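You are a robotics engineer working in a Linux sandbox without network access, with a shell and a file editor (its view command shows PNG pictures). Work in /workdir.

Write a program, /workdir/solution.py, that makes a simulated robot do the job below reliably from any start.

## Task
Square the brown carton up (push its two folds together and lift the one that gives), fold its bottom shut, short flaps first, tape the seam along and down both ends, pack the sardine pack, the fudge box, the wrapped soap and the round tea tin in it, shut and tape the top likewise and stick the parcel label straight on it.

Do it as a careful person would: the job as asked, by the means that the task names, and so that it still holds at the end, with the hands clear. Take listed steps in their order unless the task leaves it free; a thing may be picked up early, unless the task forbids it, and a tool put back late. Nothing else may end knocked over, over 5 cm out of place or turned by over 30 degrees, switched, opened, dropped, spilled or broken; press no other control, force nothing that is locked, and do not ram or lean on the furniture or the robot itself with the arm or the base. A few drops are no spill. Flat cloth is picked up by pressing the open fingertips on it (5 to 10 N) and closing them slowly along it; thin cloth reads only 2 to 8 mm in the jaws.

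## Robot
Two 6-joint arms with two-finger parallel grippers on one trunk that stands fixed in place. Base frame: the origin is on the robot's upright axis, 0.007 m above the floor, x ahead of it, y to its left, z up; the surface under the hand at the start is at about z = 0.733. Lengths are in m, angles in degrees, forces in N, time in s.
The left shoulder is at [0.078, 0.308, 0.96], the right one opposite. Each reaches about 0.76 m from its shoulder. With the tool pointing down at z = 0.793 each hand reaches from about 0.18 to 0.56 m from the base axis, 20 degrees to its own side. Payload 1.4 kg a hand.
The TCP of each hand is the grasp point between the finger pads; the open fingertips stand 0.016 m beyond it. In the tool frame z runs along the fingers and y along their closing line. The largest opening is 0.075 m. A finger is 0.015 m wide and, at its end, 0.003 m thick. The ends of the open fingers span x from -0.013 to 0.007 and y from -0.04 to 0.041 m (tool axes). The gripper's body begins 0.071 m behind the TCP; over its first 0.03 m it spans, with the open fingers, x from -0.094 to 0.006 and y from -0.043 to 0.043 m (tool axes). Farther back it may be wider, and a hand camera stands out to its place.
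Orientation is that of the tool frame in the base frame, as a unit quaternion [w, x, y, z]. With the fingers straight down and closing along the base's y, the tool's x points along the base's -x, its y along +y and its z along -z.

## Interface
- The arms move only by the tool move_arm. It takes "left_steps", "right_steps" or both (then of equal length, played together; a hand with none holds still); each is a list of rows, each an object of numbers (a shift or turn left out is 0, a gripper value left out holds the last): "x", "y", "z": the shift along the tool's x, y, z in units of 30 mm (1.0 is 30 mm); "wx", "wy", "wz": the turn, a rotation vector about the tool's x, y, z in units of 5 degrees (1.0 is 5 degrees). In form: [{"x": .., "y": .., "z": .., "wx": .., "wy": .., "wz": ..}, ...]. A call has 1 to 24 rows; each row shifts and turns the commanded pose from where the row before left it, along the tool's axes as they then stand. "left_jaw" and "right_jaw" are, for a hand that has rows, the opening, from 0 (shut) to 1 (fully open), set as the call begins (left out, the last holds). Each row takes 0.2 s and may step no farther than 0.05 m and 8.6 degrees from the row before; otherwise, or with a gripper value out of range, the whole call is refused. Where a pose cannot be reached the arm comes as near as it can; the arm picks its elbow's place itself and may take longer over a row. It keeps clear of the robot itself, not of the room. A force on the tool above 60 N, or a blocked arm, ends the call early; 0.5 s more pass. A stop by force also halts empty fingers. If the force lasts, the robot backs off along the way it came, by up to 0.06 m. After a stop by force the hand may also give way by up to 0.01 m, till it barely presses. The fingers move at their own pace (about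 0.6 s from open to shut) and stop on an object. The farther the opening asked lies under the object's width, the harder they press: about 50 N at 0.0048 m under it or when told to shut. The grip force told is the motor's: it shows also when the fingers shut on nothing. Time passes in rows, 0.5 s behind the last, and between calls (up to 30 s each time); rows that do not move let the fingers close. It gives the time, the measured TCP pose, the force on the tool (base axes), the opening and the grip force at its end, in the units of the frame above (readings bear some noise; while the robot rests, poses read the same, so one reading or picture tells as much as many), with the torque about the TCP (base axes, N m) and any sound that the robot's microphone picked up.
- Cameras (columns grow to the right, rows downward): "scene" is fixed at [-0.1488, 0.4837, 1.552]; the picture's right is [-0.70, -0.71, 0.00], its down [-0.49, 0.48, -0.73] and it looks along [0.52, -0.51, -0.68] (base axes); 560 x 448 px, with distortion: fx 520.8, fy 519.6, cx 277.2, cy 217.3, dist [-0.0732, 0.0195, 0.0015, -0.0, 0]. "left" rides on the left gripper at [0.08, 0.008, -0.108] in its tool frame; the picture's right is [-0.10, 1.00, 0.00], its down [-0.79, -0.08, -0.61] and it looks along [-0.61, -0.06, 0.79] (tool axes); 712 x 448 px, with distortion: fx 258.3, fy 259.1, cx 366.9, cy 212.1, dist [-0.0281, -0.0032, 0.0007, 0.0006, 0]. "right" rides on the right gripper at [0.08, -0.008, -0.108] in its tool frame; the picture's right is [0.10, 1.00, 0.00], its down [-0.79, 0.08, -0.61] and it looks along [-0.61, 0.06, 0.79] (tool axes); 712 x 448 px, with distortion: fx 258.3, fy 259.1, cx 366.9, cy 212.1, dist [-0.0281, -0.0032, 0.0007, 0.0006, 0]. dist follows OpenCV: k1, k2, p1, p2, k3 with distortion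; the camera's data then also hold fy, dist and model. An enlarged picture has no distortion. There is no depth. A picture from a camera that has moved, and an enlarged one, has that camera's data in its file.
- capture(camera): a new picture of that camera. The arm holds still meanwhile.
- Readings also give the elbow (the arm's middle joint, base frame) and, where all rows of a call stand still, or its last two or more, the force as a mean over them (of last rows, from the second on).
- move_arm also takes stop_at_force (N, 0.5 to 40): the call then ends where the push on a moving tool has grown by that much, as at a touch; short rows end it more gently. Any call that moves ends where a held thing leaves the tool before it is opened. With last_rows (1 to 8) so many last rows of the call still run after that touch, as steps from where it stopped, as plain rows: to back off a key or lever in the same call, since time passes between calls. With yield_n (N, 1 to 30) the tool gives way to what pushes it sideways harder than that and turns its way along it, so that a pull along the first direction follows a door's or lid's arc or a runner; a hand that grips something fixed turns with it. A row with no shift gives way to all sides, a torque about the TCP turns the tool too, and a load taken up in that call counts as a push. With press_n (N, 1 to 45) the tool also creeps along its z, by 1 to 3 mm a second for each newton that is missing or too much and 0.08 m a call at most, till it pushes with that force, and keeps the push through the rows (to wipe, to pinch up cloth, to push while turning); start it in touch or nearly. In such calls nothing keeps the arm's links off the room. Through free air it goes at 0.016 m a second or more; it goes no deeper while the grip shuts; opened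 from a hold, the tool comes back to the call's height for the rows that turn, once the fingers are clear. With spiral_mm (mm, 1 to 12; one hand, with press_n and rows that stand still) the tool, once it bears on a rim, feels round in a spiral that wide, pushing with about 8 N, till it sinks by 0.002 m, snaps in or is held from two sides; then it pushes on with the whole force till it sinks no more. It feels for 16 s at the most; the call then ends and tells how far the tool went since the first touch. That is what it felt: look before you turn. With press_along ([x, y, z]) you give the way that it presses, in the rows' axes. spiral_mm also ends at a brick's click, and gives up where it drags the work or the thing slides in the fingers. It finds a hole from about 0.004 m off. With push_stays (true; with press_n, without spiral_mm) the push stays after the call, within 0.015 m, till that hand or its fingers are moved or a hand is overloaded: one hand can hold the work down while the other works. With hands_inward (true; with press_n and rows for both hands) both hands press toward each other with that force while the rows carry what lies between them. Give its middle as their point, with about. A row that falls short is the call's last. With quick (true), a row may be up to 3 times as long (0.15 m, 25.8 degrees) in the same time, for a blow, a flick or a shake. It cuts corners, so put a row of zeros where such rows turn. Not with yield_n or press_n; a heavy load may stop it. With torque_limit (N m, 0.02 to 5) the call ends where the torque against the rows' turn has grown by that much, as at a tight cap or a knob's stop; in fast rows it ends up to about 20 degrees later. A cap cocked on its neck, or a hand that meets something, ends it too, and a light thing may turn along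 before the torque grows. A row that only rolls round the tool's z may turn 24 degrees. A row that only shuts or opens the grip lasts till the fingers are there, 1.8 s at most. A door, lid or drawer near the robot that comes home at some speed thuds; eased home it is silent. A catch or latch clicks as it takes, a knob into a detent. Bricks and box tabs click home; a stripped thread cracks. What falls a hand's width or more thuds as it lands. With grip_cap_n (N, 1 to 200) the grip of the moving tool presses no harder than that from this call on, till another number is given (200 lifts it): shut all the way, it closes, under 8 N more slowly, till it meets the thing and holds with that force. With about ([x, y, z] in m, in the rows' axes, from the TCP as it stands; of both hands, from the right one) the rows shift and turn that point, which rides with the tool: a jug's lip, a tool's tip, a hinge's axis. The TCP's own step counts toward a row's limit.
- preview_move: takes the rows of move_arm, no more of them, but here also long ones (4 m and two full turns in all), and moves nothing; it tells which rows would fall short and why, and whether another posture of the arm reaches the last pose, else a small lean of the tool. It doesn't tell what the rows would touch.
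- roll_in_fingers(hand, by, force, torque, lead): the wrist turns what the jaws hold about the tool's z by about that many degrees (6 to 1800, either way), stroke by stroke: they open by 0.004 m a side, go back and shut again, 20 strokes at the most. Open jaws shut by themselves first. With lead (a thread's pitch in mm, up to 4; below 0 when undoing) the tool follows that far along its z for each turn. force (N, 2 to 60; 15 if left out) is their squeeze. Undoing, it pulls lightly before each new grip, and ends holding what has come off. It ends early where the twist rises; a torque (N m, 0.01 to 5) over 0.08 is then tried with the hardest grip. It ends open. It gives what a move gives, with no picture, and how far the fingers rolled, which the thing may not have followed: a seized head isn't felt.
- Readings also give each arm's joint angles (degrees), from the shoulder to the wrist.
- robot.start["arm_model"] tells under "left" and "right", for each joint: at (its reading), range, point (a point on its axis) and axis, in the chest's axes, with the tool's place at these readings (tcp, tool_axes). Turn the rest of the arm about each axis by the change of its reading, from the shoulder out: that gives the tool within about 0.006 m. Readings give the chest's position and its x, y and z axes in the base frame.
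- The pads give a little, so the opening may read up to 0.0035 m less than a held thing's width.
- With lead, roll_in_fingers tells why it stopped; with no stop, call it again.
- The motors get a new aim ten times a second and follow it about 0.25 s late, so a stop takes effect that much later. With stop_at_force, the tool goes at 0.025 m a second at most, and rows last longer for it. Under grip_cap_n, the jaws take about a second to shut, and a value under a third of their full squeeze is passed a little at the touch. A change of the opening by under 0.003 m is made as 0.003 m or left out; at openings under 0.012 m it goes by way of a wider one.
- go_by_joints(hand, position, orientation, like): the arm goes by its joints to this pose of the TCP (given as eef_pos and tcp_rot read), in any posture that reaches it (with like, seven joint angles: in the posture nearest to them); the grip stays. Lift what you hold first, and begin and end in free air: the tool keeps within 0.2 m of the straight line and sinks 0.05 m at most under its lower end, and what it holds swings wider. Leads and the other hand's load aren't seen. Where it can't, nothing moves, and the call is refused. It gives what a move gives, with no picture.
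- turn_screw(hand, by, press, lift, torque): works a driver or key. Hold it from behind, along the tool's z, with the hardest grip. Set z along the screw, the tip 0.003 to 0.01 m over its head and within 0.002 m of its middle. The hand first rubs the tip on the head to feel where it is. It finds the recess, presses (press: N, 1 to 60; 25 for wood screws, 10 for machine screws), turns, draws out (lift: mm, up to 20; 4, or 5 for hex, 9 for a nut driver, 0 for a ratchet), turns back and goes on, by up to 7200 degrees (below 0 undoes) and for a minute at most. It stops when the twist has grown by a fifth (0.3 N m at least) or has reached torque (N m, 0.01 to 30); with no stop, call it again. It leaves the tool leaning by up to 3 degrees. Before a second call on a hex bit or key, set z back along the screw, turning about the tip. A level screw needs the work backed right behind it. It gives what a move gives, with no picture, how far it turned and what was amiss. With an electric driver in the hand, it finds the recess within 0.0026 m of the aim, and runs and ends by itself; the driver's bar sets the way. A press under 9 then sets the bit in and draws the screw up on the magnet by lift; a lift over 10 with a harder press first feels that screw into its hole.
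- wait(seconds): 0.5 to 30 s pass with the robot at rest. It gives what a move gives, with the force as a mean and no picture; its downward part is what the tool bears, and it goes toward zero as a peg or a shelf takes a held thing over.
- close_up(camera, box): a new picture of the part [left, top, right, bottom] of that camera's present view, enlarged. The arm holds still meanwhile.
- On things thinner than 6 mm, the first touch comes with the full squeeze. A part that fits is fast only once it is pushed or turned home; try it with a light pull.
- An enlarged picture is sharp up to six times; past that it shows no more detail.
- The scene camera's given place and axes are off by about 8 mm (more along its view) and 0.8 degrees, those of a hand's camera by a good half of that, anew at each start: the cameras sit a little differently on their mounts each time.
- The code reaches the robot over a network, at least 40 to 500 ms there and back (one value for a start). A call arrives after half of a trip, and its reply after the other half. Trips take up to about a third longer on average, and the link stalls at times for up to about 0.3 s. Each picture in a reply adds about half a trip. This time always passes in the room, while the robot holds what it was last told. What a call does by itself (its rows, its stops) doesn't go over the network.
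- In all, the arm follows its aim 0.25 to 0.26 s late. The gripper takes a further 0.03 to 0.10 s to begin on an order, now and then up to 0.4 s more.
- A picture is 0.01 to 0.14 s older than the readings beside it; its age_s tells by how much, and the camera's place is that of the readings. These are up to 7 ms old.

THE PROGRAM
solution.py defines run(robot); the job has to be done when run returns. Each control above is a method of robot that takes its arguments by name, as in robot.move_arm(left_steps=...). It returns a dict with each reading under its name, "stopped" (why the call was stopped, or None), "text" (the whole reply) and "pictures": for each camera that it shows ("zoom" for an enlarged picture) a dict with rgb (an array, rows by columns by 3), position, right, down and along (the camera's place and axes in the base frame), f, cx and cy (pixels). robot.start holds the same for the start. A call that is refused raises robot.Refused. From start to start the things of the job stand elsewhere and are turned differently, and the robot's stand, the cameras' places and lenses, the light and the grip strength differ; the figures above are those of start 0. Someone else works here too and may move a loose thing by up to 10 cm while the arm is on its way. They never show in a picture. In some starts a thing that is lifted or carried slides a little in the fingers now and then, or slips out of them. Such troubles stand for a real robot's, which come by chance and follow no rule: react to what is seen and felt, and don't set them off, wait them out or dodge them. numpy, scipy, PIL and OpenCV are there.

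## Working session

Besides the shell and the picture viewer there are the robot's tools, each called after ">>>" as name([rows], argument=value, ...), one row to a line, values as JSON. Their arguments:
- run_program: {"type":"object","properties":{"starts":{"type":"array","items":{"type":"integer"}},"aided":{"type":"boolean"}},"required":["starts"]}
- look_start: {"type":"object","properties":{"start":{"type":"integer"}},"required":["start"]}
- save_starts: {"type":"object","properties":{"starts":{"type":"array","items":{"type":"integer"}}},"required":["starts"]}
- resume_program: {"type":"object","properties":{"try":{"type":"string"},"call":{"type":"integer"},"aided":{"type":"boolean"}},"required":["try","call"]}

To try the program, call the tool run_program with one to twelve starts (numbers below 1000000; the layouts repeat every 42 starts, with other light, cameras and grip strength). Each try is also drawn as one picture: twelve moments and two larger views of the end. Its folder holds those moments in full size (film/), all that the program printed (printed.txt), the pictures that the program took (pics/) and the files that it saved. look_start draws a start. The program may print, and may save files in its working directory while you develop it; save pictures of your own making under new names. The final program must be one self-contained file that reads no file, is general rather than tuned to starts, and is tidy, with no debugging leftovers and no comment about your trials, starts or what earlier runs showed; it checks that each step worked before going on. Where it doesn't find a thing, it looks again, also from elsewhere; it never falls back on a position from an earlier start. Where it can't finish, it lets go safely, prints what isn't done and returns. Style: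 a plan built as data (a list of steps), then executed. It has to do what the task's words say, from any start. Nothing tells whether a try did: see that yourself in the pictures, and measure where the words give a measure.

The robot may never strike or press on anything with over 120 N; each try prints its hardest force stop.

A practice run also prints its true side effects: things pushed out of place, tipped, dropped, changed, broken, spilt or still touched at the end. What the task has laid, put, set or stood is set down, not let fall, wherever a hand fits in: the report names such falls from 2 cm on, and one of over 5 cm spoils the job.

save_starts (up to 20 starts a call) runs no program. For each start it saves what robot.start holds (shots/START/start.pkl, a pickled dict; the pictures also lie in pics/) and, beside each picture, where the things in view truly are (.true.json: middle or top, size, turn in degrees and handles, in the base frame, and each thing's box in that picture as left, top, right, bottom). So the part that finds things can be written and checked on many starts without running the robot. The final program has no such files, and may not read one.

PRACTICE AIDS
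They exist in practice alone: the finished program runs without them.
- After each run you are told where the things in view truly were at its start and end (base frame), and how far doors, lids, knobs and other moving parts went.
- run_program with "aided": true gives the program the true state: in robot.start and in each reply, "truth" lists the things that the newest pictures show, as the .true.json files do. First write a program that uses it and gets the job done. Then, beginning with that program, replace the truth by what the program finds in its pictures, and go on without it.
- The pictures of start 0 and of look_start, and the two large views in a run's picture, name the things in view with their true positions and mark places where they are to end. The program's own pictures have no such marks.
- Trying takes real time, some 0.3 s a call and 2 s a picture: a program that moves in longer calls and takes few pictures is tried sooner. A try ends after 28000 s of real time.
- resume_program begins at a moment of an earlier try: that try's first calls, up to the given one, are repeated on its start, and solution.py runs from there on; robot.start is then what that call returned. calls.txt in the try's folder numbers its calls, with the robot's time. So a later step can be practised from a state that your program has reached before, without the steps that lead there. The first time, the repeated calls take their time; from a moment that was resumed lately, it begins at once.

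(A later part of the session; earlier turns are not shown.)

```bash
cd /workdir; cat p/handler.py; cat p/turner.py
```

```text
from survey import *

# ---------------------------------------------------------------- keeping track of the things, picking and placing

FAIR, DOABLE = 3.0, 9.0
GUN_WEIGHT = 5.0


def ground(T, table):
    """The level frame on the table under a pose, with x along its heading."""
    return pose([*T[:2, 3], table], rot(Z, heading(T[:3, 0])))


def lying(carton):
    return bool(abs(carton.pose[2, 2]) < 0.7)


def resting(carton, table):
    """The carton, let down or raised till it touches the table."""
    return carton._replace(pose=pose((table - corners(shape("carton", carton))[:, 2].min()) * Z) @ carton.pose)


def astray(name, one, other):
    """How far a thing in one state sticks out of where it is in the other."""
    first, second = (shape(name, thing) for thing in (one, other))
    points = np.concatenate([corners([s]) if s.sides == 4 else apply(s.pose, np.r_[np.eye(3), -np.eye(3)] * s.half) for s in first])
    return np.min([distance(points, solid) for solid in second], 0).max()


def cheapest_of(first_costs, plan, most=120):
    """Make plans in the order of their first costs for as long as that may pay. Gives the least sum of costs and its plan."""
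    best = np.inf, None
    for n in np.argsort(first_costs)[:most]:
        if first_costs[n] + 0.5 < best[0]:
            cost, made = plan(n)
            best = cheapest([best, (first_costs[n] + cost, made)])
    return best


class Handler(Surveyor):
    """Keeps track of the things, which may be moved meanwhile, and of what the hands hold."""

    def __init__(self, robot):
        super().__init__(robot)
        self.shut, self.packed = set(), {}

    @property
    def carton(self):
        return self.things["carton"]

    def find_near(self, name, views):
        """The best sighting of a loose thing where it was, or else round about."""
        thing, blockers = self.things[name], self.blockers(name)
        seen = refit(name, views, thing, blockers, form=np.full(len(thing.form), 0.02))
        if seen.score < 0.45:
            area = np.repeat(thing.pose[:2, 3], 2) + [-0.16, 0.16, -0.16, 0.16]
            ways = [way._replace(form=thing.form) for way in stances(name, self.table)]
            seen = max(seen, search(name, views, ways, area, blockers, lift=0.003, form=np.full(len(thing.form), 0.02)), key=lambda s: s.score + 0.08 * (s is seen))
        return seen

    def review(self):
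        """Look over the bench, and note which of the loose things have been moved."""
        names = (self.things.keys() & self.home.keys()) - {"carton", "leaflet", *self.packed}
        views = self.look() if names else []
        for name in names:
            seen = self.find_near(name, views)
            if seen.score > 0.45 and astray(name, seen.thing, self.things[name]) > 0.012:
                peek("seen", self, name, views, seen)  #D
                self.things[name] = seen.thing

    def hold(self, side, name, thing, grip):
        """From now on the thing, given in the tool's frame, rides with the hand."""
        self.things.pop(name, None)
        weight, middle = (GUN_WEIGHT, apply(thing.pose, GUN_MIDDLE)) if name == "tape gun" else (0.8 * (name in GOODS), TIP)
        self.load[side] = Load(balls_round(shape(name, thing), pose()), weight, middle, TIP, name, thing, grip)

    def check_held(self, side):
        """See that the hand still has its thing, and how that sits in the jaws by now."""
        load, hand = self.load[side], self.hand(side)
        if self.opening(side) < 0.012:
            raise Failed(f"the {load.name} slipped out of the jaws")

        def slid(v, frame=hand):
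            return load.thing._replace(pose=frame @ nudge(v) @ load.thing.pose)

        views = self.look(around=corners(shape(load.name, slid(np.zeros(6)))))
        result = fit(views, lambda v: shape(load.name, slid(v)), np.zeros(6), [0.006, 0.002, 0.006, 0.02, 0.15, 0.02], self.blockers(load.name), 0.006)
        peek("fit", load.name, views, result.eyes, shape(load.name, slid(result.values)), result.match)  #D
        log("   held", load.name, result.match, result.count, mm(result.values[:3]), np.degrees(result.values[3:]).round(), peek("held", load.name, slid(result.values)))  #D
        if result.match > 0.4:
            self.hold(side, load.name, slid(result.values, pose()), load.grip @ inv(nudge(result.values)))

    def unload(self, side):
        load = self.load[side]
        if load.name:
            self.things[load.name] = load.thing._replace(pose=self.hand(side) @ load.thing.pose)
        self.load[side] = Load()

    def release(self, side, opening):
        """Let go, and open wider if the thing has turned and is wedged in the jaws."""
        self.unload(side)
        self.ease(side)
        for wider in (0, 0.007, 0.014):
            self.grip(side, opening + wider)
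            log("   released", mm(self.opening(side)), self.reply[side + "_gripper_force"]) if wider or self.reply[side + "_gripper_force"] > 0.8 else None  #D
            if self.reply[side + "_gripper_force"] < 1.5:
                break

    def make_way(self, choice, solids=()):
        """Take the other hand away if it is near where this one is to go, or where these solids will be."""
        other, Q = OTHER[choice.side], self.arms[choice.side].inverse(choice.poses)[0]
        passed = np.vstack([self.arms[choice.side].balls(Q, HAND_ENDS)[0].reshape(-1, 3), *[corners([solid]) for solid in solids]])
        if self.nearness(other, self.joints(other), passed) < 0.2:
            self.lookout(other, choice.poses[-1][:3, 3], 0.5, 0.42, passed)

    def fit_carton(self, views, guess, play):
        """Fit the carton, and try other angles for each flap that doesn't show where it should."""
        options = dict(blockers=self.blockers("carton"), lift=0.002, tilt=1.0)
        seen = refit("carton", views, guess, form=play, **options)
        for n, hinge in enumerate(HINGES[1:], 1):
            if play[n] > 5 and seen.fit.proof[3 + n] < 8 and seen.score > SEEN:
                others = [refit("carton", views, bent(seen.thing, {hinge: a}), shift=0.003, twist=1, form=np.where(np.arange(9) == n, 15, 2),
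                                spans=(20, 8, 4), **options) for a in range(0, 97, 24)]
                seen = max([seen] + others, key=lambda s: s.fit.proof.sum() + 3 * (s is seen))
        return seen

    def watch(self, *guesses, free=SIDES):
        """Look at the carton, and take the best fit from these guesses of its state. The free hands may move to see more."""
        guesses = guesses or [self.carton]
        middle = guesses[0].pose[:3, 3]
        plays = [0.2 if end in self.shut else 4 * 2 ** (up * guesses[0].pose[2, 2]) for end, up in ENDS.items()]
        play = np.r_[1 if self.shut else 8, np.repeat(plays, 4)]
        for attempt in range(3):
            for side in free if attempt else ():
                self.lookout(side, middle, 0.3 + 0.12 * attempt, 0.3 - 0.1 * attempt)
            views = self.look(around=None if attempt else middle + 1.2 * (corners(shape("carton", guesses[0])) - middle))
            found = [self.fit_carton(views, guess, play) for guess in guesses]
            for guess in guesses if max(seen.score for seen in found) < 0.55 else ():
                way = guess._replace(pose=inv(ground(guess.pose, 0)) @ guess.pose)
                yaws = heading(guess.pose[:3, 0]) + np.arange(-80, 81, 10)
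                for place in likely_places(views, shape("carton", way), np.repeat(middle[:2], 2) + [-0.2, 0.2, -0.2, 0.2], yaws, 3):
                    found.append(self.fit_carton(views, way._replace(pose=place @ way.pose), play))
            seen = max(found, key=lambda s: s.score + 0.03 * (s is found[0]))
            peek("seen", self, "carton", views, seen)  #D
            if seen.score > 0.5 - 0.05 * attempt:
                self.things["carton"] = seen.thing
                return seen.thing
        raise Failed("the carton is not as it should be")

    def find_carton(self):
        """Find the carton, on whichever face it has come to rest and however far it is open."""
        stiff = flap_angles(self.carton, SHORT, "bottom").min() > 60
        ways = grid([90], (0, 90, 180, 270)) if stiff else grid((2, 25, 50, 75, 100), (90, 180))
        guesses = [bent(self.carton, {"corner": corner})._replace(pose=ground(self.carton.pose, 0) @ turn(X, roll)) for corner, roll in ways]
        return self.watch(*[resting(guess, self.table) for guess in [self.carton] + guesses])

    def check_still(self, carton, within=0.012):
        """With the hands about to touch it: see that the carton is where it was."""
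        far, turned = gap(self.watch(carton, free=()).pose, carton.pose)
        if far > within or turned > 5:
            raise Failed("the carton was moved")

    def step_back(self, *sides):
        for side in sides or SIDES:
            self.lookout(side, self.carton.pose[:3, 3])

    def crowding(self, places, solids, others, room, overhang):
        """What it costs to move solids by each of these poses: for nearness to the others and to the rim of the free table."""
        balls = balls_round(solids, pose())
        centres = carry(places, balls)
        near = np.min([(distance(centres, solid) - balls[:, 3]).min(-1) for solid in others], 0)
        outward = unit(np.roll(self.free, -1, 0) - self.free)[:, ::-1] * [1, -1]
        beyond = (centres[..., :2] @ outward.T - (outward * self.free).sum(1)).max((-1, -2))
        return 6 * np.maximum(0, 1 - near / room) ** 2 + 20 * (near < 0) + 5 * (near < room / 4) + (np.maximum(0, beyond) / overhang) ** 2

    def come_to(self, choices, openings=(0.0, 0.0), most=DOABLE):
        """Take each hand through free air to the first pose of its choice, and settle it there."""
        for choice in choices:
            if choice.cost > most:
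                raise Failed(f"the {choice.side} hand lacks reach or room")
        for choice, opening in zip(choices, openings):
            self.go(choice.side, choice.poses[0], opening)
        self.creep({choice.side: choice.poses[0] for choice in choices}, tries=2)
from closer import *

# ---------------------------------------------------------------- moving the carton between both hands

CLAMP = 11

# Held at this point of its short walls, the carton swings open end up and hangs aslant. It needs this height to swing.
PIVOT, SWING = np.array([0, 0.022, 0.039]), 0.172


class Turner(Closer):
    """Moves the carton, once its folded flaps have stiffened it, clamped between the shut fingertips."""

    def clamp_for(self, cartons, pivot):
        """The best way for both hands to press on the short walls, at this point of them, while the carton goes through these states."""
        solids, choices, others = self.solids("carton"), [], ()
        for side in SIDES:
            normals = [SIGN[side] * seam_frame(carton)[:3, 0] for carton in cartons]
            facing = normals[0] @ ANY_TURN
            stages = []
            for carton, normal in zip(cartons, normals):
                turns = rot(Z, heading(normal) - heading(normals[0])) @ ANY_TURN
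                poses = tip_at(apply(carton.pose, pivot) + (LENGTH + CARD) / 2 * normal, turns) @ pose(np.tanh(8 * facing) * [0.008, 0.003, 0])
                stages.append(Stage(poses, 0, solids, shape("carton", carton)))
            before, after = (Stage(pose(0.045 * normals[n]) @ stages[n].poses, 0, solids + stages[n].touched) for n in (0, -1))
            stages = [before, *stages, after]
            stages[:len(others)] = [stage._replace(other=q) for stage, q in zip(stages, others)]
            choices.append(self.choose(side, stages, 3 * (facing[:, 2] + 0.75) ** 2))
            others = self.arms[side].inverse(choices[-1].poses)[0]
        return choices

    def clamp_through(self, cartons, choices):
        """Clamp the carton, take it through its states, and let it go."""
        self.come_to(choices)
        self.check_still(cartons[0], 0.008)
        self.creep({c.side: blend(c.poses[0], c.poses[1], np.array([0.75])) for c in choices}, 0.003, 2, 4, speed=0.06)
        self.move({c.side: c.poses[1] for c in choices}, GENTLY)
        for n, carton in enumerate(cartons):
            along, aloft = seam_frame(carton)[:3, 0], 0 < n < len(cartons) - 1 and not self.packed
            self.load = {side: Load(weight=aloft * CARTON_WEIGHT / 2) for side in SIDES}
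            self.creep({c.side: c.poses[n + 1] for c in choices}, 0.006, 1 + (n > 0), 4, speed=0.05, rest=3,
                       push={side: -SIGN[side] * CLAMP * along for side in SIDES})
            self.things["carton"] = carton
            self.shoot("scene")  #D
            peek("truth", (mm(carton.pose[:3, 3] - self.table * Z), [(mm(self.lag(s)), self.effort(s).round()) for s in SIDES]))  #D
            if np.linalg.norm(self.point("left") - self.point("right")) < LENGTH - 0.025:
                raise Failed("the carton slipped from between the hands")
        self.ease(*SIDES)
        self.move({c.side: c.poses[-1] for c in choices}, 0.06)
        self.step_back()

    def shift(self, carton, places, costs, further_cost=lambda there: 0):
        """Move the carton by the best of these poses, the first of which leaves it in place. Packed, it is slid; else it is lifted."""
        def plan(n):
            if n == 0:
                return further_cost(carton), ([], [])
            goal = places[n] @ carton.pose
            way = blend(carton.pose, goal, np.array([0.5])) if self.packed else pose(0.012 * Z) @ blend(carton.pose, goal, np.array([0, 1]))
            cartons = [carton._replace(pose=P) for P in (carton.pose, *way, goal)]
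            choices = self.clamp_for(cartons, -0.005 * Z if self.packed else np.sign(goal[2, 2]) * 0.012 * Z)
            return max(FAIR, *(c.cost for c in choices)) - FAIR + further_cost(cartons[-1]), (cartons, choices)

        cartons, choices = cheapest_of(costs, plan, 25)[1]
        log("   shift", costs[0], further_cost(carton), costs.min(), *((why(*choices), mm(cartons[-1].pose[:2, 3]), heading(cartons[-1].pose[:3, 0]), further_cost(cartons[-1])) if cartons else ()))  #D
        if cartons:
            self.clamp_through(cartons, choices)
            far, turned = gap(self.watch().pose, cartons[-1].pose)
            if far > 0.02 or turned > 4.5 or further_cost(self.carton) > further_cost(cartons[-1]) + 1.5:
                raise Failed("the carton is not where it was put")

    def set_handy(self, attempt, yaw=FOLDING, **options):
        """Move the carton to where the hands can best work on it, with its length at this heading, unless it stands about so."""
        carton = self.watch()
        places, cost = self.work_spots([carton], yaw, 0.0125)
        cost[0] -= 0.6 + 0.5 * attempt
        self.shift(carton, places, cost, **options)

    def turn_over(self, attempt):
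        """Lift the carton by its open end, so that it swings round, and set it down on its taped bottom."""
        carton = self.watch()
        if carton.pose[2, 2] > 0.9:
            return
        upright = resting(carton._replace(pose=ground(carton.pose, 0)), self.table)
        places, cost = self.work_spots([upright])

        def plan(n):
            goal, way = places[n // 2] @ upright.pose, (1, -1)[n % 2]
            pivot, edge = PIVOT * [1, way, 1], np.array([0, -way * (WIDTH + CARD) / 2, -(HEIGHT + CARD) / 2])
            landing = goal @ pose(edge, rot(X, way * np.array([38, 26, 13, 0]))) @ pose(-edge)
            swings = pose([*apply(carton.pose, pivot)[:2], self.table + SWING], upright.pose[:3, :3] @ rot(X, way * np.array([32, -10, 80, 120]))) @ pose(-pivot)
            cartons = [carton._replace(pose=P) for P in (carton.pose, swings[0], pose(0.02 * Z) @ landing[0], *landing)]
            choices = self.clamp_for(cartons, pivot)
            room = self.crowding(np.r_[swings, landing], shape("carton", carton._replace(pose=pose())), self.solids("carton"), 0.025, 1).max()
            return room + sum(c.cost for c in choices), (cartons, choices)

        cost, (cartons, choices) = cheapest_of(np.repeat(cost, 2) + np.random.default_rng(attempt).uniform(0, 0.3, 2 * len(cost)), plan, 10)
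        log("   turn", cost, why(*choices), mm(cartons[-1].pose[:2, 3]), heading(cartons[-1].pose[:3, 0]))  #D
        self.clamp_through(cartons, choices)
        if self.find_carton().pose[2, 2] < 0.9:
            raise Failed("the carton did not land on its bottom")
```

```bash
cd /workdir; cat p/rig.py; cat p/planner.py
```

```text
from models import *

# ---------------------------------------------------------------- driving the robot

CAMERAS = SIDES + ("scene",)
OPEN, GENTLY = 0.075, 0.025

# The whole trim holds that of each arm, and then the scene camera's nudge.
ARM_SPREAD = np.repeat([0.009, 0.04, 0.0045, 0.007, 0.0025, 0.007], 3)
TRIM_SPREAD = np.r_[ARM_SPREAD, ARM_SPREAD, 0.008, 0.008, 0.014, [0.014] * 3]
TRIM_OF = {"left": slice(0, 18), "right": slice(18, 36), "scene": slice(36, 42)}

# What a hand carries, in the tool frame: balls that cover it, its weight and where that acts, and the point that it works with;
# then its name, the thing itself, and the tool's pose in its level frame.
Load = namedtuple("Load", "balls weight middle point name thing grip", defaults=(np.zeros((0, 4)), 0.0, TIP, TIP, None, None, None))
Shot = namedtuple("Shot", "camera picture joints openings")


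class Failed(Exception):
    """Something did not go as it should; the step may be tried again."""


def trimmed_eye(shot, trim):
    own = trim[..., TRIM_OF[shot.camera]]
    if shot.camera == "scene":
        return pose(shot.picture["position"], axes(shot.picture["along"], shot.picture["right"])) @ nudge(own)
    arm = Arm(shot.camera, own)
    return arm.forward(shot.joints[shot.camera] + arm.offsets) @ arm.mount


def trim_effect(shot, trim):
    """How each value of the trim nudges the shot's camera."""
    return offset(trimmed_eye(shot, trim), trimmed_eye(shot, trim + 1e-4 * np.eye(len(trim)))).T / 1e-4


class Rig:
    """The robot with true poses in and out: it makes up for joint offsets, friction and softness."""

    def __init__(self, robot):
        self.robot, self.reply, self.sounds = robot, robot.start, ""
        self.scene = robot.start["pictures"]["scene"]
        self.set_trim(0 * TRIM_SPREAD, np.diag(TRIM_SPREAD ** 2))
        self.greys = {camera: [] for camera in CAMERAS}
        self.load = {side: Load() for side in SIDES}
        self.friction = {side: FRICTION for side in SIDES}
        self.sent, self.aim, self.drag, self.bias, self.push = {}, {}, {}, {}, {}
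        self.restart(*SIDES)

    def set_trim(self, trim, doubt):
        self.trim, self.trim_doubt = trim, doubt
        self.arms = {side: Arm(side, trim[TRIM_OF[side]]) for side in SIDES}

    def restart(self, *sides):
        """Take the measured poses as the commanded ones, as the robot does after a stop."""
        for side in sides:
            self.sent[side], self.aim[side] = self.reading(side), self.joints(side)
            self.drag[side], self.bias[side], self.push[side] = np.zeros(6), np.zeros(6), np.zeros(3)

    def regain(self, side):
        """Command a hand to where it is, since its command isn't known after a row that fell short."""
        here = self.reply
        self.restart(side)
        self.call("go_by_joints", hand=side, position=here[side + "_eef_pos"], orientation=here[side + "_tcp_rot"], like=here[side + "_joint angles"])

    def call(self, control, **arguments):
        try:
            reply = getattr(self.robot, control)(**arguments)
        except self.robot.Refused as refusal:
            raise Failed(f"{control} was refused: {refusal}") from refusal
        peek("call", self, control, reply)  #D
        if "left_eef_pos" in reply:
            self.reply = reply
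        self.sounds += " ".join(line for line in reply["text"].split("\n") if "heard" in line)
        return reply

    def reading(self, side):
        return pose(self.reply[side + "_eef_pos"], Rotation.from_quat(np.roll(self.reply[side + "_tcp_rot"], -1)).as_matrix())

    def joints(self, side):
        return AS_READ[side].inverse(self.reading(side))[0] + self.arms[side].offsets

    def hand(self, side):
        return self.arms[side].forward(self.joints(side))

    def point(self, side):
        """Where the fingertips, or the working point of what they hold, are."""
        return apply(self.hand(side), self.load[side].point)

    def lag(self, side):
        """From the working point to where it should be."""
        return apply(self.arms[side].forward(self.aim[side]), self.load[side].point) - self.point(side)

    def opening(self, side):
        return self.reply[side + "_grip_width"]

    def is_empty(self, side):
        """Whether the jaws stand open or shut, with nothing that they are meant to hold."""
        return not (0.0005 < self.opening(side) < 0.015 or self.load[side].name or self.load[side].weight)

    def give(self, side, q, force):
        """How far the joints yield under the hand's load and this push."""
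        load = self.load[side]
        torque = np.einsum("...ij,...i", self.arms[side].jacobian(q, load.point), force) + load.weight * self.arms[side].jacobian(q, load.middle)[..., 2, :]
        return torque / STIFFNESS

    def rubbing(self, side, q):
        """How far friction holds the joints back, going the way they last went."""
        return self.drag[side] * self.friction[side] * [1, 1 + 0.8 * max(math.sin(q[1]), -0.3), 1, 1, 1, 1]

    def effort(self, side):
        """The force that the working point exerts, as the joints' yielding shows it."""
        q = self.joints(side)
        strain = AS_READ[side].inverse(self.sent[side])[0] + self.arms[side].offsets - q - self.give(side, q, np.zeros(3)) - self.rubbing(side, q)
        return np.linalg.lstsq(self.arms[side].jacobian(q, self.load[side].point).T / (STIFFNESS * FRICTION)[:, None], strain / FRICTION, rcond=None)[0]

    def leads(self, side, path, forces):
        """By how much the command must run ahead of each joint vector, against friction and softness."""
        at, drags = self.joints(side), []
        for q in path + 0.2 * (self.give(side, path, forces) - self.give(side, path, self.push[side])):
            moving = 1 - np.exp(-((q - at) / 0.004) ** 2)
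            self.drag[side] = self.drag[side] + moving * (np.sign(q - at) - self.drag[side])
            at = at + moving * (q - at)
            drags.append(self.rubbing(side, q))
        return np.array(drags) + self.bias[side] - self.arms[side].offsets + self.give(side, path, forces)

    def learn_friction(self, side):
        """After a move through free air: joints that fell short have more friction than was thought."""
        short = np.clip((self.aim[side] - self.joints(side)) * self.drag[side] ** 3, -0.015, 0.015)
        self.friction[side] = np.clip(self.friction[side] + 0.2 * short, 0.3 * FRICTION, 2.5 * FRICTION)

    def play(self, paths, push=None, jaws=None, **options):
        """Take the arms through joint vectors, one a row, while their pushes change to the given ones."""
        commands = {}
        for side, path in paths.items():
            forces = np.linspace(self.push[side], (push or {}).get(side, np.zeros(3)), len(path) + 1)[1:]
            wanted = admissible(side, path + self.leads(side, path, forces), max(self.opening(side), (jaws or {}).get(side, 0)))
            commands[side] = np.vstack([AS_READ[side].inverse(self.sent[side])[0], wanted])
            self.aim[side], self.push[side] = path[-1], forces[-1]
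        steps = [gap(P[:-1], P[1:]) for side, Q in commands.items() for P in [AS_READ[side].forward(Q)]]
        parts = np.max([np.maximum(far / 0.046, turned / 8) for far, turned in steps], 0).astype(int) + 1
        poses = {side: AS_READ[side].forward(np.concatenate([np.linspace(a, b, n + 1)[1:] for a, b, n in zip(Q, Q[1:], parts)]))
                 for side, Q in commands.items()}
        options.update({side + "_jaw": float(np.clip(width / OPEN, 0, 1)) for side, width in (jaws or {}).items()})
        for first in range(0, parts.sum(), 24):
            for side, P in poses.items():
                P = np.array([self.sent[side], *P[first:first + 24]])
                rows = offset(P[:-1], P[1:]) / np.repeat([0.03, math.radians(5)], 3)
                options[side + "_steps"] = [dict(zip(("x", "y", "z", "wx", "wy", "wz"), row)) for row in rows.tolist()]
            reply = self.call("move_arm", **options)
            self.sent.update({side: P[first:first + 24][-1] for side, P in poses.items()})
            log("     strain", {k: (mm(gap(self.sent[k], self.reading(k))[0]), round(gap(self.sent[k], self.reading(k))[1])) for k in poses}, parts.sum()) if max(gap(self.sent[k], self.reading(k))[0] for k in poses) > 0.1 else None  #D
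            if any(f"{side} hand): the held thing left" in (reply["stopped"] or "") and self.is_empty(side) for side in SIDES):
                done = sum(np.linalg.norm(path - self.joints(side), axis=1) for side, path in paths.items()).argmin()
                self.sent = {side: self.reading(side) for side in SIDES}
                return self.play({side: paths.get(side, np.array([self.aim[side]] * len(parts)))[done:] for side in SIDES}, self.push)
            if reply["stopped"]:
                self.restart(*SIDES)
                raise Failed(reply["stopped"])
            if "out of reach" in reply["text"]:
                self.restart(*paths)
                for side in paths:
                    self.regain(side)
                raise Failed("a pose was out of reach")
        for side in paths:
            if np.linalg.norm(self.lag(side)) > 0.055:
                log("   lag", mm(self.lag(side)), self.effort(side).round())  #D
                raise Failed(f"the {side} hand was held up")

    def move(self, goals, speed=0.12, rest=0, **options):
        """Move hands in straight lines to a pose each, or through equally many."""
        ways = {side: np.array([self.arms[side].forward(self.aim[side]), *np.reshape(goal, (-1, 4, 4))]) for side, goal in goals.items()}
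        steps = [gap(P[:-1], P[1:]) for P in ways.values()]
        parts = np.max([np.maximum(far, turned / 250) / (0.2 * speed) for far, turned in steps], 0).astype(int) + 1
        paths = {}
        for side, P in ways.items():
            poses = np.concatenate([blend(A, B, np.linspace(0, 1, n + 1)[1:]) for A, B, n in zip(P, P[1:], parts)] + [P[-1:]] * rest)
            paths[side], margin = self.arms[side].inverse(poses)
            if margin.min() < -8:
                raise Failed(f"the {side} arm cannot go that way")
        self.play(paths, **options)

    def creep(self, goals, within=0.003, tries=3, most=12.0, loose=None, **options):
        """Move, then make up for what the hands lack, but not along the loose ways or beyond a force. True if they got there."""
        for left in range(tries)[::-1]:
            self.move(goals, **options)
            goals, lacks = {side: self.arms[side].forward(self.aim[side]) for side in goals}, {}
            for side, goal in goals.items():
                ways = np.reshape((loose or {}).get(side, []), (-1, 3))
                goal = pose(-ways.T @ ways @ self.lag(side)) @ goal
                far, turned = gap(goal @ pose(self.load[side].point), self.hand(side) @ pose(self.load[side].point))
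                if max(far, 0.0012 * turned) > within:
                    lacks[side] = np.clip(self.arms[side].inverse(goal)[0] - self.joints(side), -0.15, 0.15)
            if not lacks:
                return True
            for side, lack in lacks.items() if left else ():
                strain = np.linalg.norm(self.effort(side) - self.push[side]) / most
                kept = np.median([0 * lack, self.bias[side], self.bias[side] + lack], 0)
                self.bias[side] = np.where(lack * self.drag[side] > 0, self.bias[side] + lack, kept) / max(1, strain)
        return False

    def ease(self, *sides, **push):
        """Let hands stay where they are, with no strain left in the arms but the pushes given."""
        self.bias.update({side: np.zeros(6) for side in sides})
        self.play({side: np.array([self.joints(side)] * 3) for side in sides}, push)

    def lift_off(self, side):
        """Take fingertips off what they press on: backwards, as they may have dug in, and up."""
        self.ease(side)
        self.move({side: pose(np.outer([0.004, 0.03], Z)) @ self.hand(side) @ pose(-0.02 * Z)}, 0.05)

    def grip(self, side, width, force=200):
        """Set the jaws and give the opening that they come to. Opening leaves the cap on their force as it is."""
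        cap = {} if width else {"grip_cap_n": force}
        for _ in range(1 if force > 50 else 8):
            before = self.opening(side)
            self.play({side: np.array([self.aim[side]] * (4 if force > 50 else 10))}, self.push, {side: width}, **cap)
            if abs(self.opening(side) - before) < 0.001:
                break
        return self.opening(side)

    def wait(self, seconds):
        self.call("wait", seconds=seconds)

    def snapshot(self, camera, picture):
        return Shot(camera, picture, {side: self.joints(side) - self.arms[side].offsets for side in SIDES}, {side: self.opening(side) for side in SIDES})

    def shoot(self, camera, around=None):
        """A new picture; the scene camera's is enlarged to the points given."""
        if around is not None and camera == "scene":
            size = np.array(self.scene["rgb"].shape[1::-1])
            local = apply(inv(trimmed_eye(self.snapshot(camera, self.scene), self.trim)), around)
            pixels = local[:, :2] / local[:, 2:] * self.scene["f"] + [self.scene["cx"], self.scene["cy"]]
            half = size * np.clip((0.5 * np.ptp(pixels, axis=0) + 25) / size, 0.1, 0.5).max()
            middle = np.clip((pixels.min(0) + pixels.max(0)) / 2, half, size - half)
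            box = np.r_[middle - half, middle + half].astype(int).tolist()
            return self.snapshot(camera, self.call("close_up", camera=camera, box=box)["pictures"]["zoom"])
        return self.snapshot(camera, self.call("capture", camera=camera)["pictures"][camera])

    def view(self, shot):
        effect, camera = trim_effect(shot, self.trim), shot.camera
        play = np.repeat([0.0004, 0.0004] if camera == "scene" else np.multiply([0.0015, 0.005], 1 + np.linalg.norm(self.push[camera]) / 3), 3)
        lumps = [lump for side in SIDES for lump in self.arms[side].lumps(shot.joints[side] + self.arms[side].offsets, shot.openings[side], side == camera)]
        return View(shot.picture, trimmed_eye(shot, self.trim), np.linalg.cholesky(effect @ self.trim_doubt @ effect.T + np.diag(play ** 2)),
                    lumps, np.median(self.greys[camera], 0) if self.greys[camera] else None)
from rig import *

# ---------------------------------------------------------------- planning moves

# One moment of a move: a pose for each candidate, the jaws' opening, the solids to keep off,
# those that the fingertips may touch, balls that cover what is held, and the other arm's joints.
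Stage = namedtuple("Stage", "poses opening solids touched held other", defaults=((), np.zeros((0, 4)), None))
Choice = namedtuple("Choice", "cost side poses index")

# A hand's tips, the corners of its body and its camera.
HAND_ENDS = np.vstack([[*TIP, 0], hand_parts(0)[2], hand_parts(0)[4][-1]])


def tool_turns():
    """An even spread of tool orientations, from level to straight down."""
    n = np.arange(160) + 0.5
    z = 0.05 - 1.05 * n / len(n)
    ways = np.c_[np.sqrt(1 - z * z) * np.cos(2.39996 * n), np.sqrt(1 - z * z) * np.sin(2.39996 * n), z]
    return (axes(ways, X)[:, None] @ rot(Z, np.arange(0, 360, 20))).reshape(-1, 3, 3)


ANY_TURN = tool_turns()


def tip_at(point, R):
    """Tool poses that put the fingertips at the point."""
    return pose(point - R @ TIP, R)


def balls_round(solids, frame):
    """Balls that roughly cover solids, in the given frame."""
    balls = []
    for solid in moved(inv(frame), solids):
        r = max(min(solid.half), 0.008)
        inside = np.maximum(np.array(solid.half) - r, 0) * (1 if solid.sides == 4 else 0.8)
        centres = grid(*[np.linspace(-h, h, int(2 * h / (r + 0.025)) + 2) if h > 0.005 else [0] for h in inside])
        balls.append(np.c_[apply(solid.pose, centres), np.full(len(centres), r)])
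    return np.concatenate(balls)


def viewpoints(side, target, distances, elevations):
    """Tool poses whose camera sees the target just beyond the fingertips."""
    far, around, down, roll = grid(distances, range(0, 360, 15), elevations, range(0, 360, 20)).T
    looking = rot(Z, around) @ rot(Y, down + 90)
    return pose(target - far[:, None] * looking[:, :, 2], looking @ rot(Z, roll) @ rot(X, -18)) @ inv(MOUNT[side])


def stacked(stages):
    return np.array(np.broadcast_arrays(*[np.reshape(stage.poses, (-1, 4, 4)) for stage in stages]))


def cheapest(choices):
    return min(choices, key=lambda choice: choice[0])


class Planner(Rig):
    """Knows where the things are, and finds postures and ways that keep off them."""

    def __init__(self, robot):
        super().__init__(robot)
        self.table, self.things = 0.74, {}

    def solids(self, *but):
        return [solid for name, thing in self.things.items() if name not in but for solid in shape(name, thing)]

    def cramp(self, side, Q, stage, room=None):
        """How much each ball of the arm lacks of its clearance at each joint vector: 0 for nothing, 1 at a touch."""
        hand = np.vstack(hand_parts(stage.opening) + [stage.held])
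        centres, radii = self.arms[side].balls(Q, hand)
        behind = np.ones(len(radii))
        behind[:len(hand)] = np.r_[TIP[2] - hand[:len(hand) - len(stage.held), 2], np.full(len(stage.held), 0.009)]
        want = np.clip(0.3 * behind, 0.004, 0.022) if room is None else np.full(len(radii), room)
        firm = (behind > 0.01) | (room is not None)
        lack = np.maximum(1 - (centres[..., 2] - radii - self.table - 1.5 * (room or 0)) / want, 0) * firm
        lack = np.maximum(lack, 1.2 - off_trunk(side, Q - self.arms[side].offsets, hand) / 0.024)
        flat = centres.reshape(-1, len(radii), 3)
        middles = flat.mean(0)
        sweep = np.linalg.norm(flat - middles, axis=2).max(0) + radii + want
        for solids, counted in ((stage.solids, True), (stage.touched, firm)):
            for solid in solids:
                near = np.flatnonzero((distance(middles, solid) < sweep) & counted)
                if len(near):
                    lack[..., near] = np.maximum(lack[..., near], 1 - (distance(centres[..., near, :], solid) - radii[near]) / want[near])
        big = np.flatnonzero((radii > 0.0075) | (behind < 0.005))
        own = big[big < len(hand)]
        upper = carry(self.arms[side].frames(Q)[1], np.outer([0, 0.06, 0.12, 0.18], [0, 0, 1, 0]))
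        for others, size in ((upper, 0.045), (SHOULDER[side] + POLE, 0.062)):
            apart = np.linalg.norm(centres[..., own, None, :] - others[..., None, :, :], axis=-1).min(-1) - radii[own] - size
            lack[..., own] = np.maximum(lack[..., own], 1.5 - apart / 0.03)
        if stage.other is not None:
            other = OTHER[side]
            others, sizes = self.arms[other].balls(stage.other, np.vstack(hand_parts(self.opening(other)) + [self.load[other].balls]))
            mine, others = centres[..., big, :], np.vstack([others, SHOULDER[other] + POLE])
            radii, sizes = (r + 0.008 * (r > 0.033) for r in (radii[big], np.r_[sizes, [0.056] * len(POLE)]))
            apart = np.sqrt(np.maximum((mine ** 2).sum(-1)[..., None] + (others ** 2).sum(-1) - 2 * mine @ others.T, 0))
            lack[..., big] = np.maximum(lack[..., big], 1 - ((apart - sizes).min(-1) - radii) / (0.03 + min(room or 0, 0.03)))
        return lack

    def rate(self, side, stages, prefer=0.0, stay=0.01, slack=np.inf):
        """What each candidate costs in reach and clearance; those that cannot come within slack of the best get no cost."""
        Q, margin = self.arms[side].inverse(stacked(stages))
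        margin = np.minimum(margin, 84 - np.degrees(np.abs(Q[..., 4]))).min(0)
        cost = prefer + 2 * np.maximum(0, 1 - margin / 20) ** 2 + (12 - margin) * (margin < 2) + stay * ((Q[0] - self.aim[side]) ** 2).sum(-1)
        cost = cost + 10 * (np.abs(np.diff(Q, axis=0)) > 2.2).any((0, 2))
        order, total = np.argsort(cost), np.full(len(cost), np.inf)
        for first in range(0, min(len(order), 1500), 150):
            batch = order[first:first + 150]
            if first and cost[batch[0]] > min(total.min() + slack, cost.min() + 10):
                break
            lack = np.array([self.cramp(side, q[batch], stage).max(-1) for q, stage in zip(Q, stages)])
            total[batch] = cost[batch] + 4 * lack.max(0) ** 2
            if total[batch].min() == total.min():  #D
                n = total[batch].argmin()  #D
                self.why = (side, round(total.min(), 2), "margin", round(margin[batch[n]]), "lack", lack[:, n].round(1), "q", np.degrees(Q[0, batch[n]]).round())  #D
        return total

    def choose(self, side, stages, prefer=0.0, stay=0.01):
        """The candidate that is best within reach and clear of things at all stages."""
        total = self.rate(side, stages, prefer, stay, -0.2)
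        WHYS[total.min()] = self.why  #D
        return Choice(total.min(), side, stacked(stages)[:, total.argmin()], total.argmin())

    def route(self, side, goal, stage):
        """Joint vectors, a row apart, along a smooth way to the goal that keeps off everything."""
        start, chance = self.aim[side], np.random.default_rng(int(10 * self.reply["time"]))

        def ways(bows, count):
            u = (0.5 - 0.5 * np.cos(np.linspace(0, math.pi, count)))[:, None]
            return start + u * (goal - start) + np.hstack([9 * u * (1 - u) ** 3, 16 * (u - u * u) ** 2, 9 * u ** 3 * (1 - u)]) @ bows

        ends = self.cramp(side, np.array([start, goal]), stage, 0.03)
        ends = np.maximum(ends, np.minimum(0.3, ends.max(1, keepdims=True)))
        places = self.arms[side].forward(np.array([start, goal]))[:, :3, 3]

        def costs(bows):
            Q = ways(bows, 26)[:, 1:-1]
            away = np.linalg.norm(self.arms[side].forward(Q)[..., None, :3, 3] - places, axis=-1)
            lack = np.maximum(self.cramp(side, Q, stage, 0.03) - (ends * np.clip(1.1 - away[..., None] / 0.15, 0, 1)).max(-2), 0).max(-1)
            low = np.minimum(np.maximum(self.arms[side].limits()[0] + 0.1, [-3, -1.3, -1.2, -3, -1.3, -3]), np.minimum(start, goal))
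            high = np.maximum(np.minimum(self.arms[side].limits()[1] - 0.1, [3, 3, 3, 3, 1.3, 3]), np.maximum(start, goal))
            beyond = np.maximum(0, np.maximum(low - Q, Q - high)).sum((1, 2))
            beyond += 10 * np.maximum(0, min(0.06, outreach(start), outreach(goal)) - outreach(Q)).sum(1)
            length = np.linalg.norm(np.diff(Q, axis=1) * [1, 1, 1, 0.5, 0.5, 0.3], axis=2).sum(1)
            return 5 * (lack ** 2).sum(1) + 20 * beyond, length, lack.max(1)

        raised = np.array([[0, -0.3, 0, 0.3, 0, 0], [0, 0, -0.3, 0.3, 0, 0], [0, -0.3, -0.1, 0, 0, 0], [0, -0.3, 0.15, 0, 0, 0]])
        bows = np.concatenate([np.zeros((1, 3, 6))] + [raised[:, None] * np.array(shares)[:, None] * size for size in (0.4, 1, 1.8)
                                                       for shares in ((1, 0, 0), (0, 0, 1), (0.8, 0, 0.8))])
        for width in (0.3, 0.2, 0.4, 0.15, 0.3, 0.1, 0.15, 0.07, 0.05, 0.03):
            harm, length, worst = costs(bows)
            order = np.argsort(harm + length)
            best = bows[order[0]]
            if harm[order[0]] < 0.1:
                break
            noise = chance.normal(size=(50, 3, 6)) * width * chance.uniform(0.1, 1, (50, 3, 1))
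            bows = np.concatenate([bows[order[:5]], bows[order[np.arange(50) % 5]] * chance.uniform(0.8, 1.1, (50, 1, 1)) + noise])
        if harm[order[0]] > 0.3:  #D
            log("   route", side, "harm", harm[order[0]], "worst", worst[order[0]], "ends", ends, "length", length[order[0]])  #D
        if worst[order[0]] > 0.9:
            raise Failed(f"the {side} arm has no free way")
        Q = ways(best, 100)
        far, turned = gap(self.arms[side].forward(Q[:-1]), self.arms[side].forward(Q[1:]))
        rows = np.r_[0, np.cumsum(np.max([far / 0.04, turned / 7, np.abs(np.diff(Q, axis=0)).max(1) / 0.17], 0))]
        at = np.linspace(0, rows[-1], int(rows[-1]) + 2)[1:]
        return np.transpose([np.interp(np.r_[at[:-1], rows[-1] - min(0.3, 0.3 * rows[-1]), rows[-1]], rows, column) for column in Q.T])

    def go(self, side, goal, opening=None, but=()):
        """Take a hand through free air to a pose."""
        widest = max(self.opening(side), opening or 0)
        stage = Stage(goal, widest, self.solids(*but), (), self.load[side].balls, self.joints(OTHER[side]))
        self.bias[side] = np.zeros(6)
        self.play({side: self.route(side, self.arms[side].inverse(goal)[0], stage)}, jaws=None if opening is None else {side: opening})
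        if not self.load[side].weight:
            self.learn_friction(side)

    def drawn_back(self, side, start, up):
        """A pose this much higher that the hand can go straight to."""
        steps = np.c_[grid((-0.06, -0.03, 0, 0.03, 0.06), (-0.06, -0.03, 0, 0.03, 0.06)), np.full(25, up)]
        stages = [Stage(pose(share * steps) @ start, self.opening(side), (), self.solids(), self.load[side].balls, self.joints(OTHER[side]))
                  for share in (0.3, 0.6, 1)]
        return self.choose(side, stages, 5 * np.hypot(*steps[:, :2].T)).poses[-1]

    def nearness(self, side, Q, points):
        """How near the arm comes to the points, at one joint vector or many."""
        return KDTree(points).query(self.arms[side].balls(Q, HAND_ENDS)[0])[0].min(-1)

    def lookout(self, side, target, far=0.42, aside=0.3, keep_off=None):
        """Take a hand out of the other's way, and away from any points given, to where its camera sees the target."""
        poses = viewpoints(side, target, far * np.array([0.7, 0.85, 1, 1.15, 1.3]), (35, 45, 55, 65, 75))
        eyes = (poses @ MOUNT[side])[:, :3, 3] - target
        prefer = (30 * (np.linalg.norm(eyes, axis=1) - far) ** 2 + 4 * (unit(eyes)[:, 2] - 0.75) ** 2
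                  + 60 * np.maximum(0, aside - SIGN[side] * (poses[:, 1, 3] - target[1])) ** 2
                  + 200 * np.maximum(0, self.table + 0.24 - poses[:, 2, 3]) ** 2 + 200 * np.maximum(0, 0.15 - poses[:, 0, 3]) ** 2)
        Q, margin = self.arms[side].inverse(poses)
        fair = margin > min(0, margin.max() - 5)
        poses, prefer = poses[fair], prefer[fair]
        parts = self.arms[side].balls(Q[fair], hand_parts(0)[3])[0] - target
        prefer += np.maximum(0, 1 - np.linalg.norm(np.cross(parts, unit(self.scene["position"] - target)), axis=2) / 0.2).mean(1) * 3
        if keep_off is not None:
            prefer += (np.maximum(0, 0.2 - self.nearness(side, Q[fair], keep_off)) / 0.04) ** 2
        stage = Stage(poses, OPEN, self.solids(), (), self.load[side].balls, self.joints(OTHER[side]))
        self.go(side, self.choose(side, [stage], prefer, 0.03).poses[0])
```

```bash
cd /workdir; cat t/hold3.py; cat sub.py; grep -n "def tip_on" -A8 p/former.py; grep -n "def hand_parts" -A22 p/arms.py
```

```text
from dry import *
from job import *
import re
for run,k,end in (('095_start13',8,'bottom'),('095_start11',8,'bottom'),('095_start1',20,'top'),('095_start11',20,'top')):
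    n=[int(l.split()[0]) for l in open(f'/workdir/runs/{run}/log.txt') if f'STEP {k} ' in l][0]
    j=from_ck(Job,f'{run}/ck{n:04d}.pkl'); carton=j.carton
    grip=GUN_HOLD @ gun_grips(True)[0][2]
    S, solids = seam_frame(carton), j.solids("carton", "tape gun")
    print(run,end,S[:3,3],heading(S[:3,0]))
    shut = shape("carton", bent(carton, {(wall, end): 90 for wall in WALLS}))
    guns = gun_poses(S, TAPE_WAY)
    bulk = [solid._replace(half=np.add(solid.half, 0.012 * bool(solid.colour))) for solid in shape("tape gun", Thing(pose()))]
    passing = [(moved(gun, bulk), q) for gun, q in zip(guns, j.arms["right"].inverse(guns@grip)[0])]
    j.reply=dict(j.reply,right_grip_width=.022)
    for first in (8,13):
      for w in (0.0,.04,.06,.075):
        G=grid((.11,.09,.07,.05,.03,0),range(50,91,5),(25,30,35),(0,180))
        along,head,tilt,flip=G.T
        R=rot(Z,-head)@rot(Y,180+tilt)@rot(Z,flip)
        P=S@tip_at(np.outer(along,X)-.076*Y+w/2*np.abs(R[:,:,1])*[-1,1,0],R)
        st=[Stage(P,w,solids+g,other=q) for g,q in passing[first:]]
        c=j.choose('left',st,stay=0)
        q=j.arms['left'].inverse(c.poses[0])[0]; qc=q+j.give('left',q,-18*Z)
        lc=max(j.cramp('left',qc[None],Stage(None,0,[],other=o))[0,-12:].max() for g,o in passing[first:])
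        print('  from',first,'w',w,G[c.index],(-c.poses[0][2,:3]).round(2),WHYS[c.cost][1:],'cmd',round(lc,1))
def sub(path,*pairs):
    path='/workdir/'+path; s=open(path).read()
    for a,b in pairs:
        assert a in s,(path,a); s=s.replace(a,b)
    open(path,'w').write(s)
def cut(path,a,b,new=''):
    path='/workdir/'+path; s=open(path).read(); i=s.index(a); j=s.index(b,i) if b else len(s); open(path,'w').write(s[:i]+new+s[j:])
43:def tip_on(point, turns, *normals):
44-    """Tool poses whose shut fingertips touch, at the point, the faces with these normals."""
45-    return tip_at(point + sum((np.abs(n @ turns) @ [0.008, 0.003, 0])[..., None] * n for n in normals), turns)
46-
47-
48-class Former(Mover):
49-    """Opens the flat carton, stands it up and squares it."""
50-
51-    def fold_push(self, side, carton, angles, other=None, but=()):
30:def hand_parts(opening):
31-    """Balls (x, y, z, radius) in the tool frame that cover the two fingers, the body, the motor and the camera."""
32-    finger = []
33-    for s in (0.0, 0.2, 0.45, 0.7, 0.95):
34-        r = 0.0015 + 0.011 * s
35-        finger += [(x, opening / 2 + r, 0.0145 - 0.078 * s, r) for x in np.linspace(0.005 - r, r - 0.010 - 0.078 * s, 2 + (s > 0.5))]
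36-    return [np.array(finger), np.array(finger) * [1, -1, 1, 1],
37-            grid((-0.008, -0.044, -0.080), (-0.029, 0.029), [-0.085], [0.016]),
38-            grid([-0.044], [0], (-0.12, -0.15, -0.175), [0.032]),
39-            np.vstack([grid((0.005, 0.023, 0.041, 0.059), [0], [-0.122], [0.008]), (0.088, 0, -0.118, 0.018)])]
40-
41-
42-def carry(T, balls):
43-    """Centres of balls that ride on one pose or many."""
44-    return balls[:, :3] @ np.swapaxes(T[..., :3, :3], -1, -2) + T[..., None, :3, 3]
45-
46-
47-def outreach(q):
48-    """How far the wrist's middle is ahead of the arm's upright axis. Near that, the robot loses track of the posture."""
49-    pitches = np.cumsum(q[..., 1:4], -1)
50-    return 0.02 + np.sin(pitches) @ [UPPER, FORE_UP, 0] + np.cos(pitches) @ [0, FORE, WRIST]
51-
52-
```

```bash
cd /workdir; sed -n 1,75p p/sight.py
```

```text
from arms import *

# ---------------------------------------------------------------- seeing

# Hue, its tolerance, and the least and the greatest saturation, in log colour ratios against the picture's grey.
COLOURS = {"card": (54, 27, 0.17, 0.68), "tape": (52, 22, 0.55, 1.5), "yellow": (81, 13, 0.65, 3.0),
           "orange": (61, 15, 0.55, 2.0), "blue": (-136, 22, 0.3, 2.0), "purple": (-57, 20, 0.18, 2.0),
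           "pink": (-13, 24, 0.2, 0.9), "green": (138, 20, 0.25, 2.0)}


def prism(sides):
    """Face normals, the ends of the edges and the faces beside them, for a prism round the unit cylinder."""
    ring = rot(Z, np.arange(sides) * 360 / sides)
    tips = ring @ [1, math.tan(math.pi / sides), 0]
    edges = [((tips[i] - Z, tips[i] + Z), (i, (i + 1) % sides)) for i in range(sides)]
    edges += [((tips[i - 1] + s * Z, tips[i] + s * Z), (i, sides + (s < 0))) for i in range(sides) for s in (1, -1)]
    return np.vstack([ring @ X, Z, -Z]), np.array([e[0] for e in edges]), np.array([e[1] for e in edges])


PRISMS = {sides: prism(sides) for sides in (4, 24)}


def cast(eye, rays, solids):
    """For each ray: how many of its lengths off it meets a solid, and that face's normal."""
    depth, normal = np.full(len(rays), 1e3), np.zeros((len(rays), 3))
    for solid in solids:
        faces = PRISMS[solid.sides][0] / solid.half @ solid.pose[:3, :3].T
        slope = rays @ faces.T + 1e-9
        t = (1 - faces @ (eye - solid.pose[:3, 3])) / slope
        entry = np.where(slope < 0, t, -1)
        first = entry.max(1)
        hit = (first > 0) & (first < np.where(slope > 0, t, 1e3).min(1)) & (first < depth)
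        depth[hit], normal[hit] = first[hit], unit(faces)[entry[hit].argmax(1)]
    return depth, normal


class View:
    """A picture without distortion, its camera's pose, and the nudges by which that pose may be off."""

    def __init__(self, picture, eye, doubt, lumps=(), grey=None):
        self.eye, self.doubt, self.shares = eye, doubt, {}
        self.focal = np.array([picture["f"], picture.get("fy", picture["f"])])
        self.middle = np.array([picture["cx"], picture["cy"]])
        self.rgb = np.ascontiguousarray(picture["rgb"])
        self.clear = np.pad(np.ones(np.array(self.rgb.shape[:2]) - 6, np.float32), 3)
        if picture.get("dist") is not None:
            lens = np.vstack([np.c_[np.diag(self.focal), self.middle], Z])
            self.rgb, self.clear = (cv2.undistort(a, lens, np.array(picture["dist"], float)) for a in (self.rgb, self.clear))
        logs = np.log(cv2.GaussianBlur(self.rgb.astype(np.float32), (0, 0), 0.8) + 6)
        self.tones = logs @ np.float32([[1, 0, 1 / 3], [-1, 1, 1 / 3], [0, -1, 1 / 3]])
        self.grey = self.find_grey() if grey is None else grey
        self.tones -= np.float32([*self.grey, np.median(self.tones[::4, ::4, 2])])
        self.slopes = [cv2.Sobel(self.tones, -1, *way, scale=1 / 8) for way in ((1, 0), (0, 1))]
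        ring = (rot(Z, np.arange(0, 360, 30)) @ X)
        for centres, radii in lumps:
            ahead = apply(inv(eye), centres)[:, 2] > radii + 0.005
            if ahead.any():
                across = axes(centres[ahead] - eye[:3, 3], eye[:3, 0] + 0.01 * eye[:3, 1])
                rim = centres[ahead, None] + radii[ahead, None, None] * (ring @ np.swapaxes(across, 1, 2))
                cv2.fillConvexPoly(self.clear, cv2.convexHull(self.project(rim.reshape(-1, 3)).astype(np.int32)), 0)

    def find_grey(self):
        tones = self.tones[::4, ::4].reshape(-1, 3)
        tints, grey = tones[tones[:, 2] > 3.2, :2], np.array([0.03, 0.08])
        for width in (0.12, 0.1, 0.08, 0.07, 0.06, 0.06):
            weight = np.exp(-((tints - grey) ** 2).sum(1) / (2 * width ** 2)) + 1e-12
            grey = weight @ tints / weight.sum()
        return grey

    def share(self, colour):
        """How well each pixel goes with a colour, from 0 to 1."""
        if colour not in self.shares:
            a, b, light = cv2.split(self.tones)
            depth = np.hypot(a, b) + 1e-3
            if colour == "white":
```

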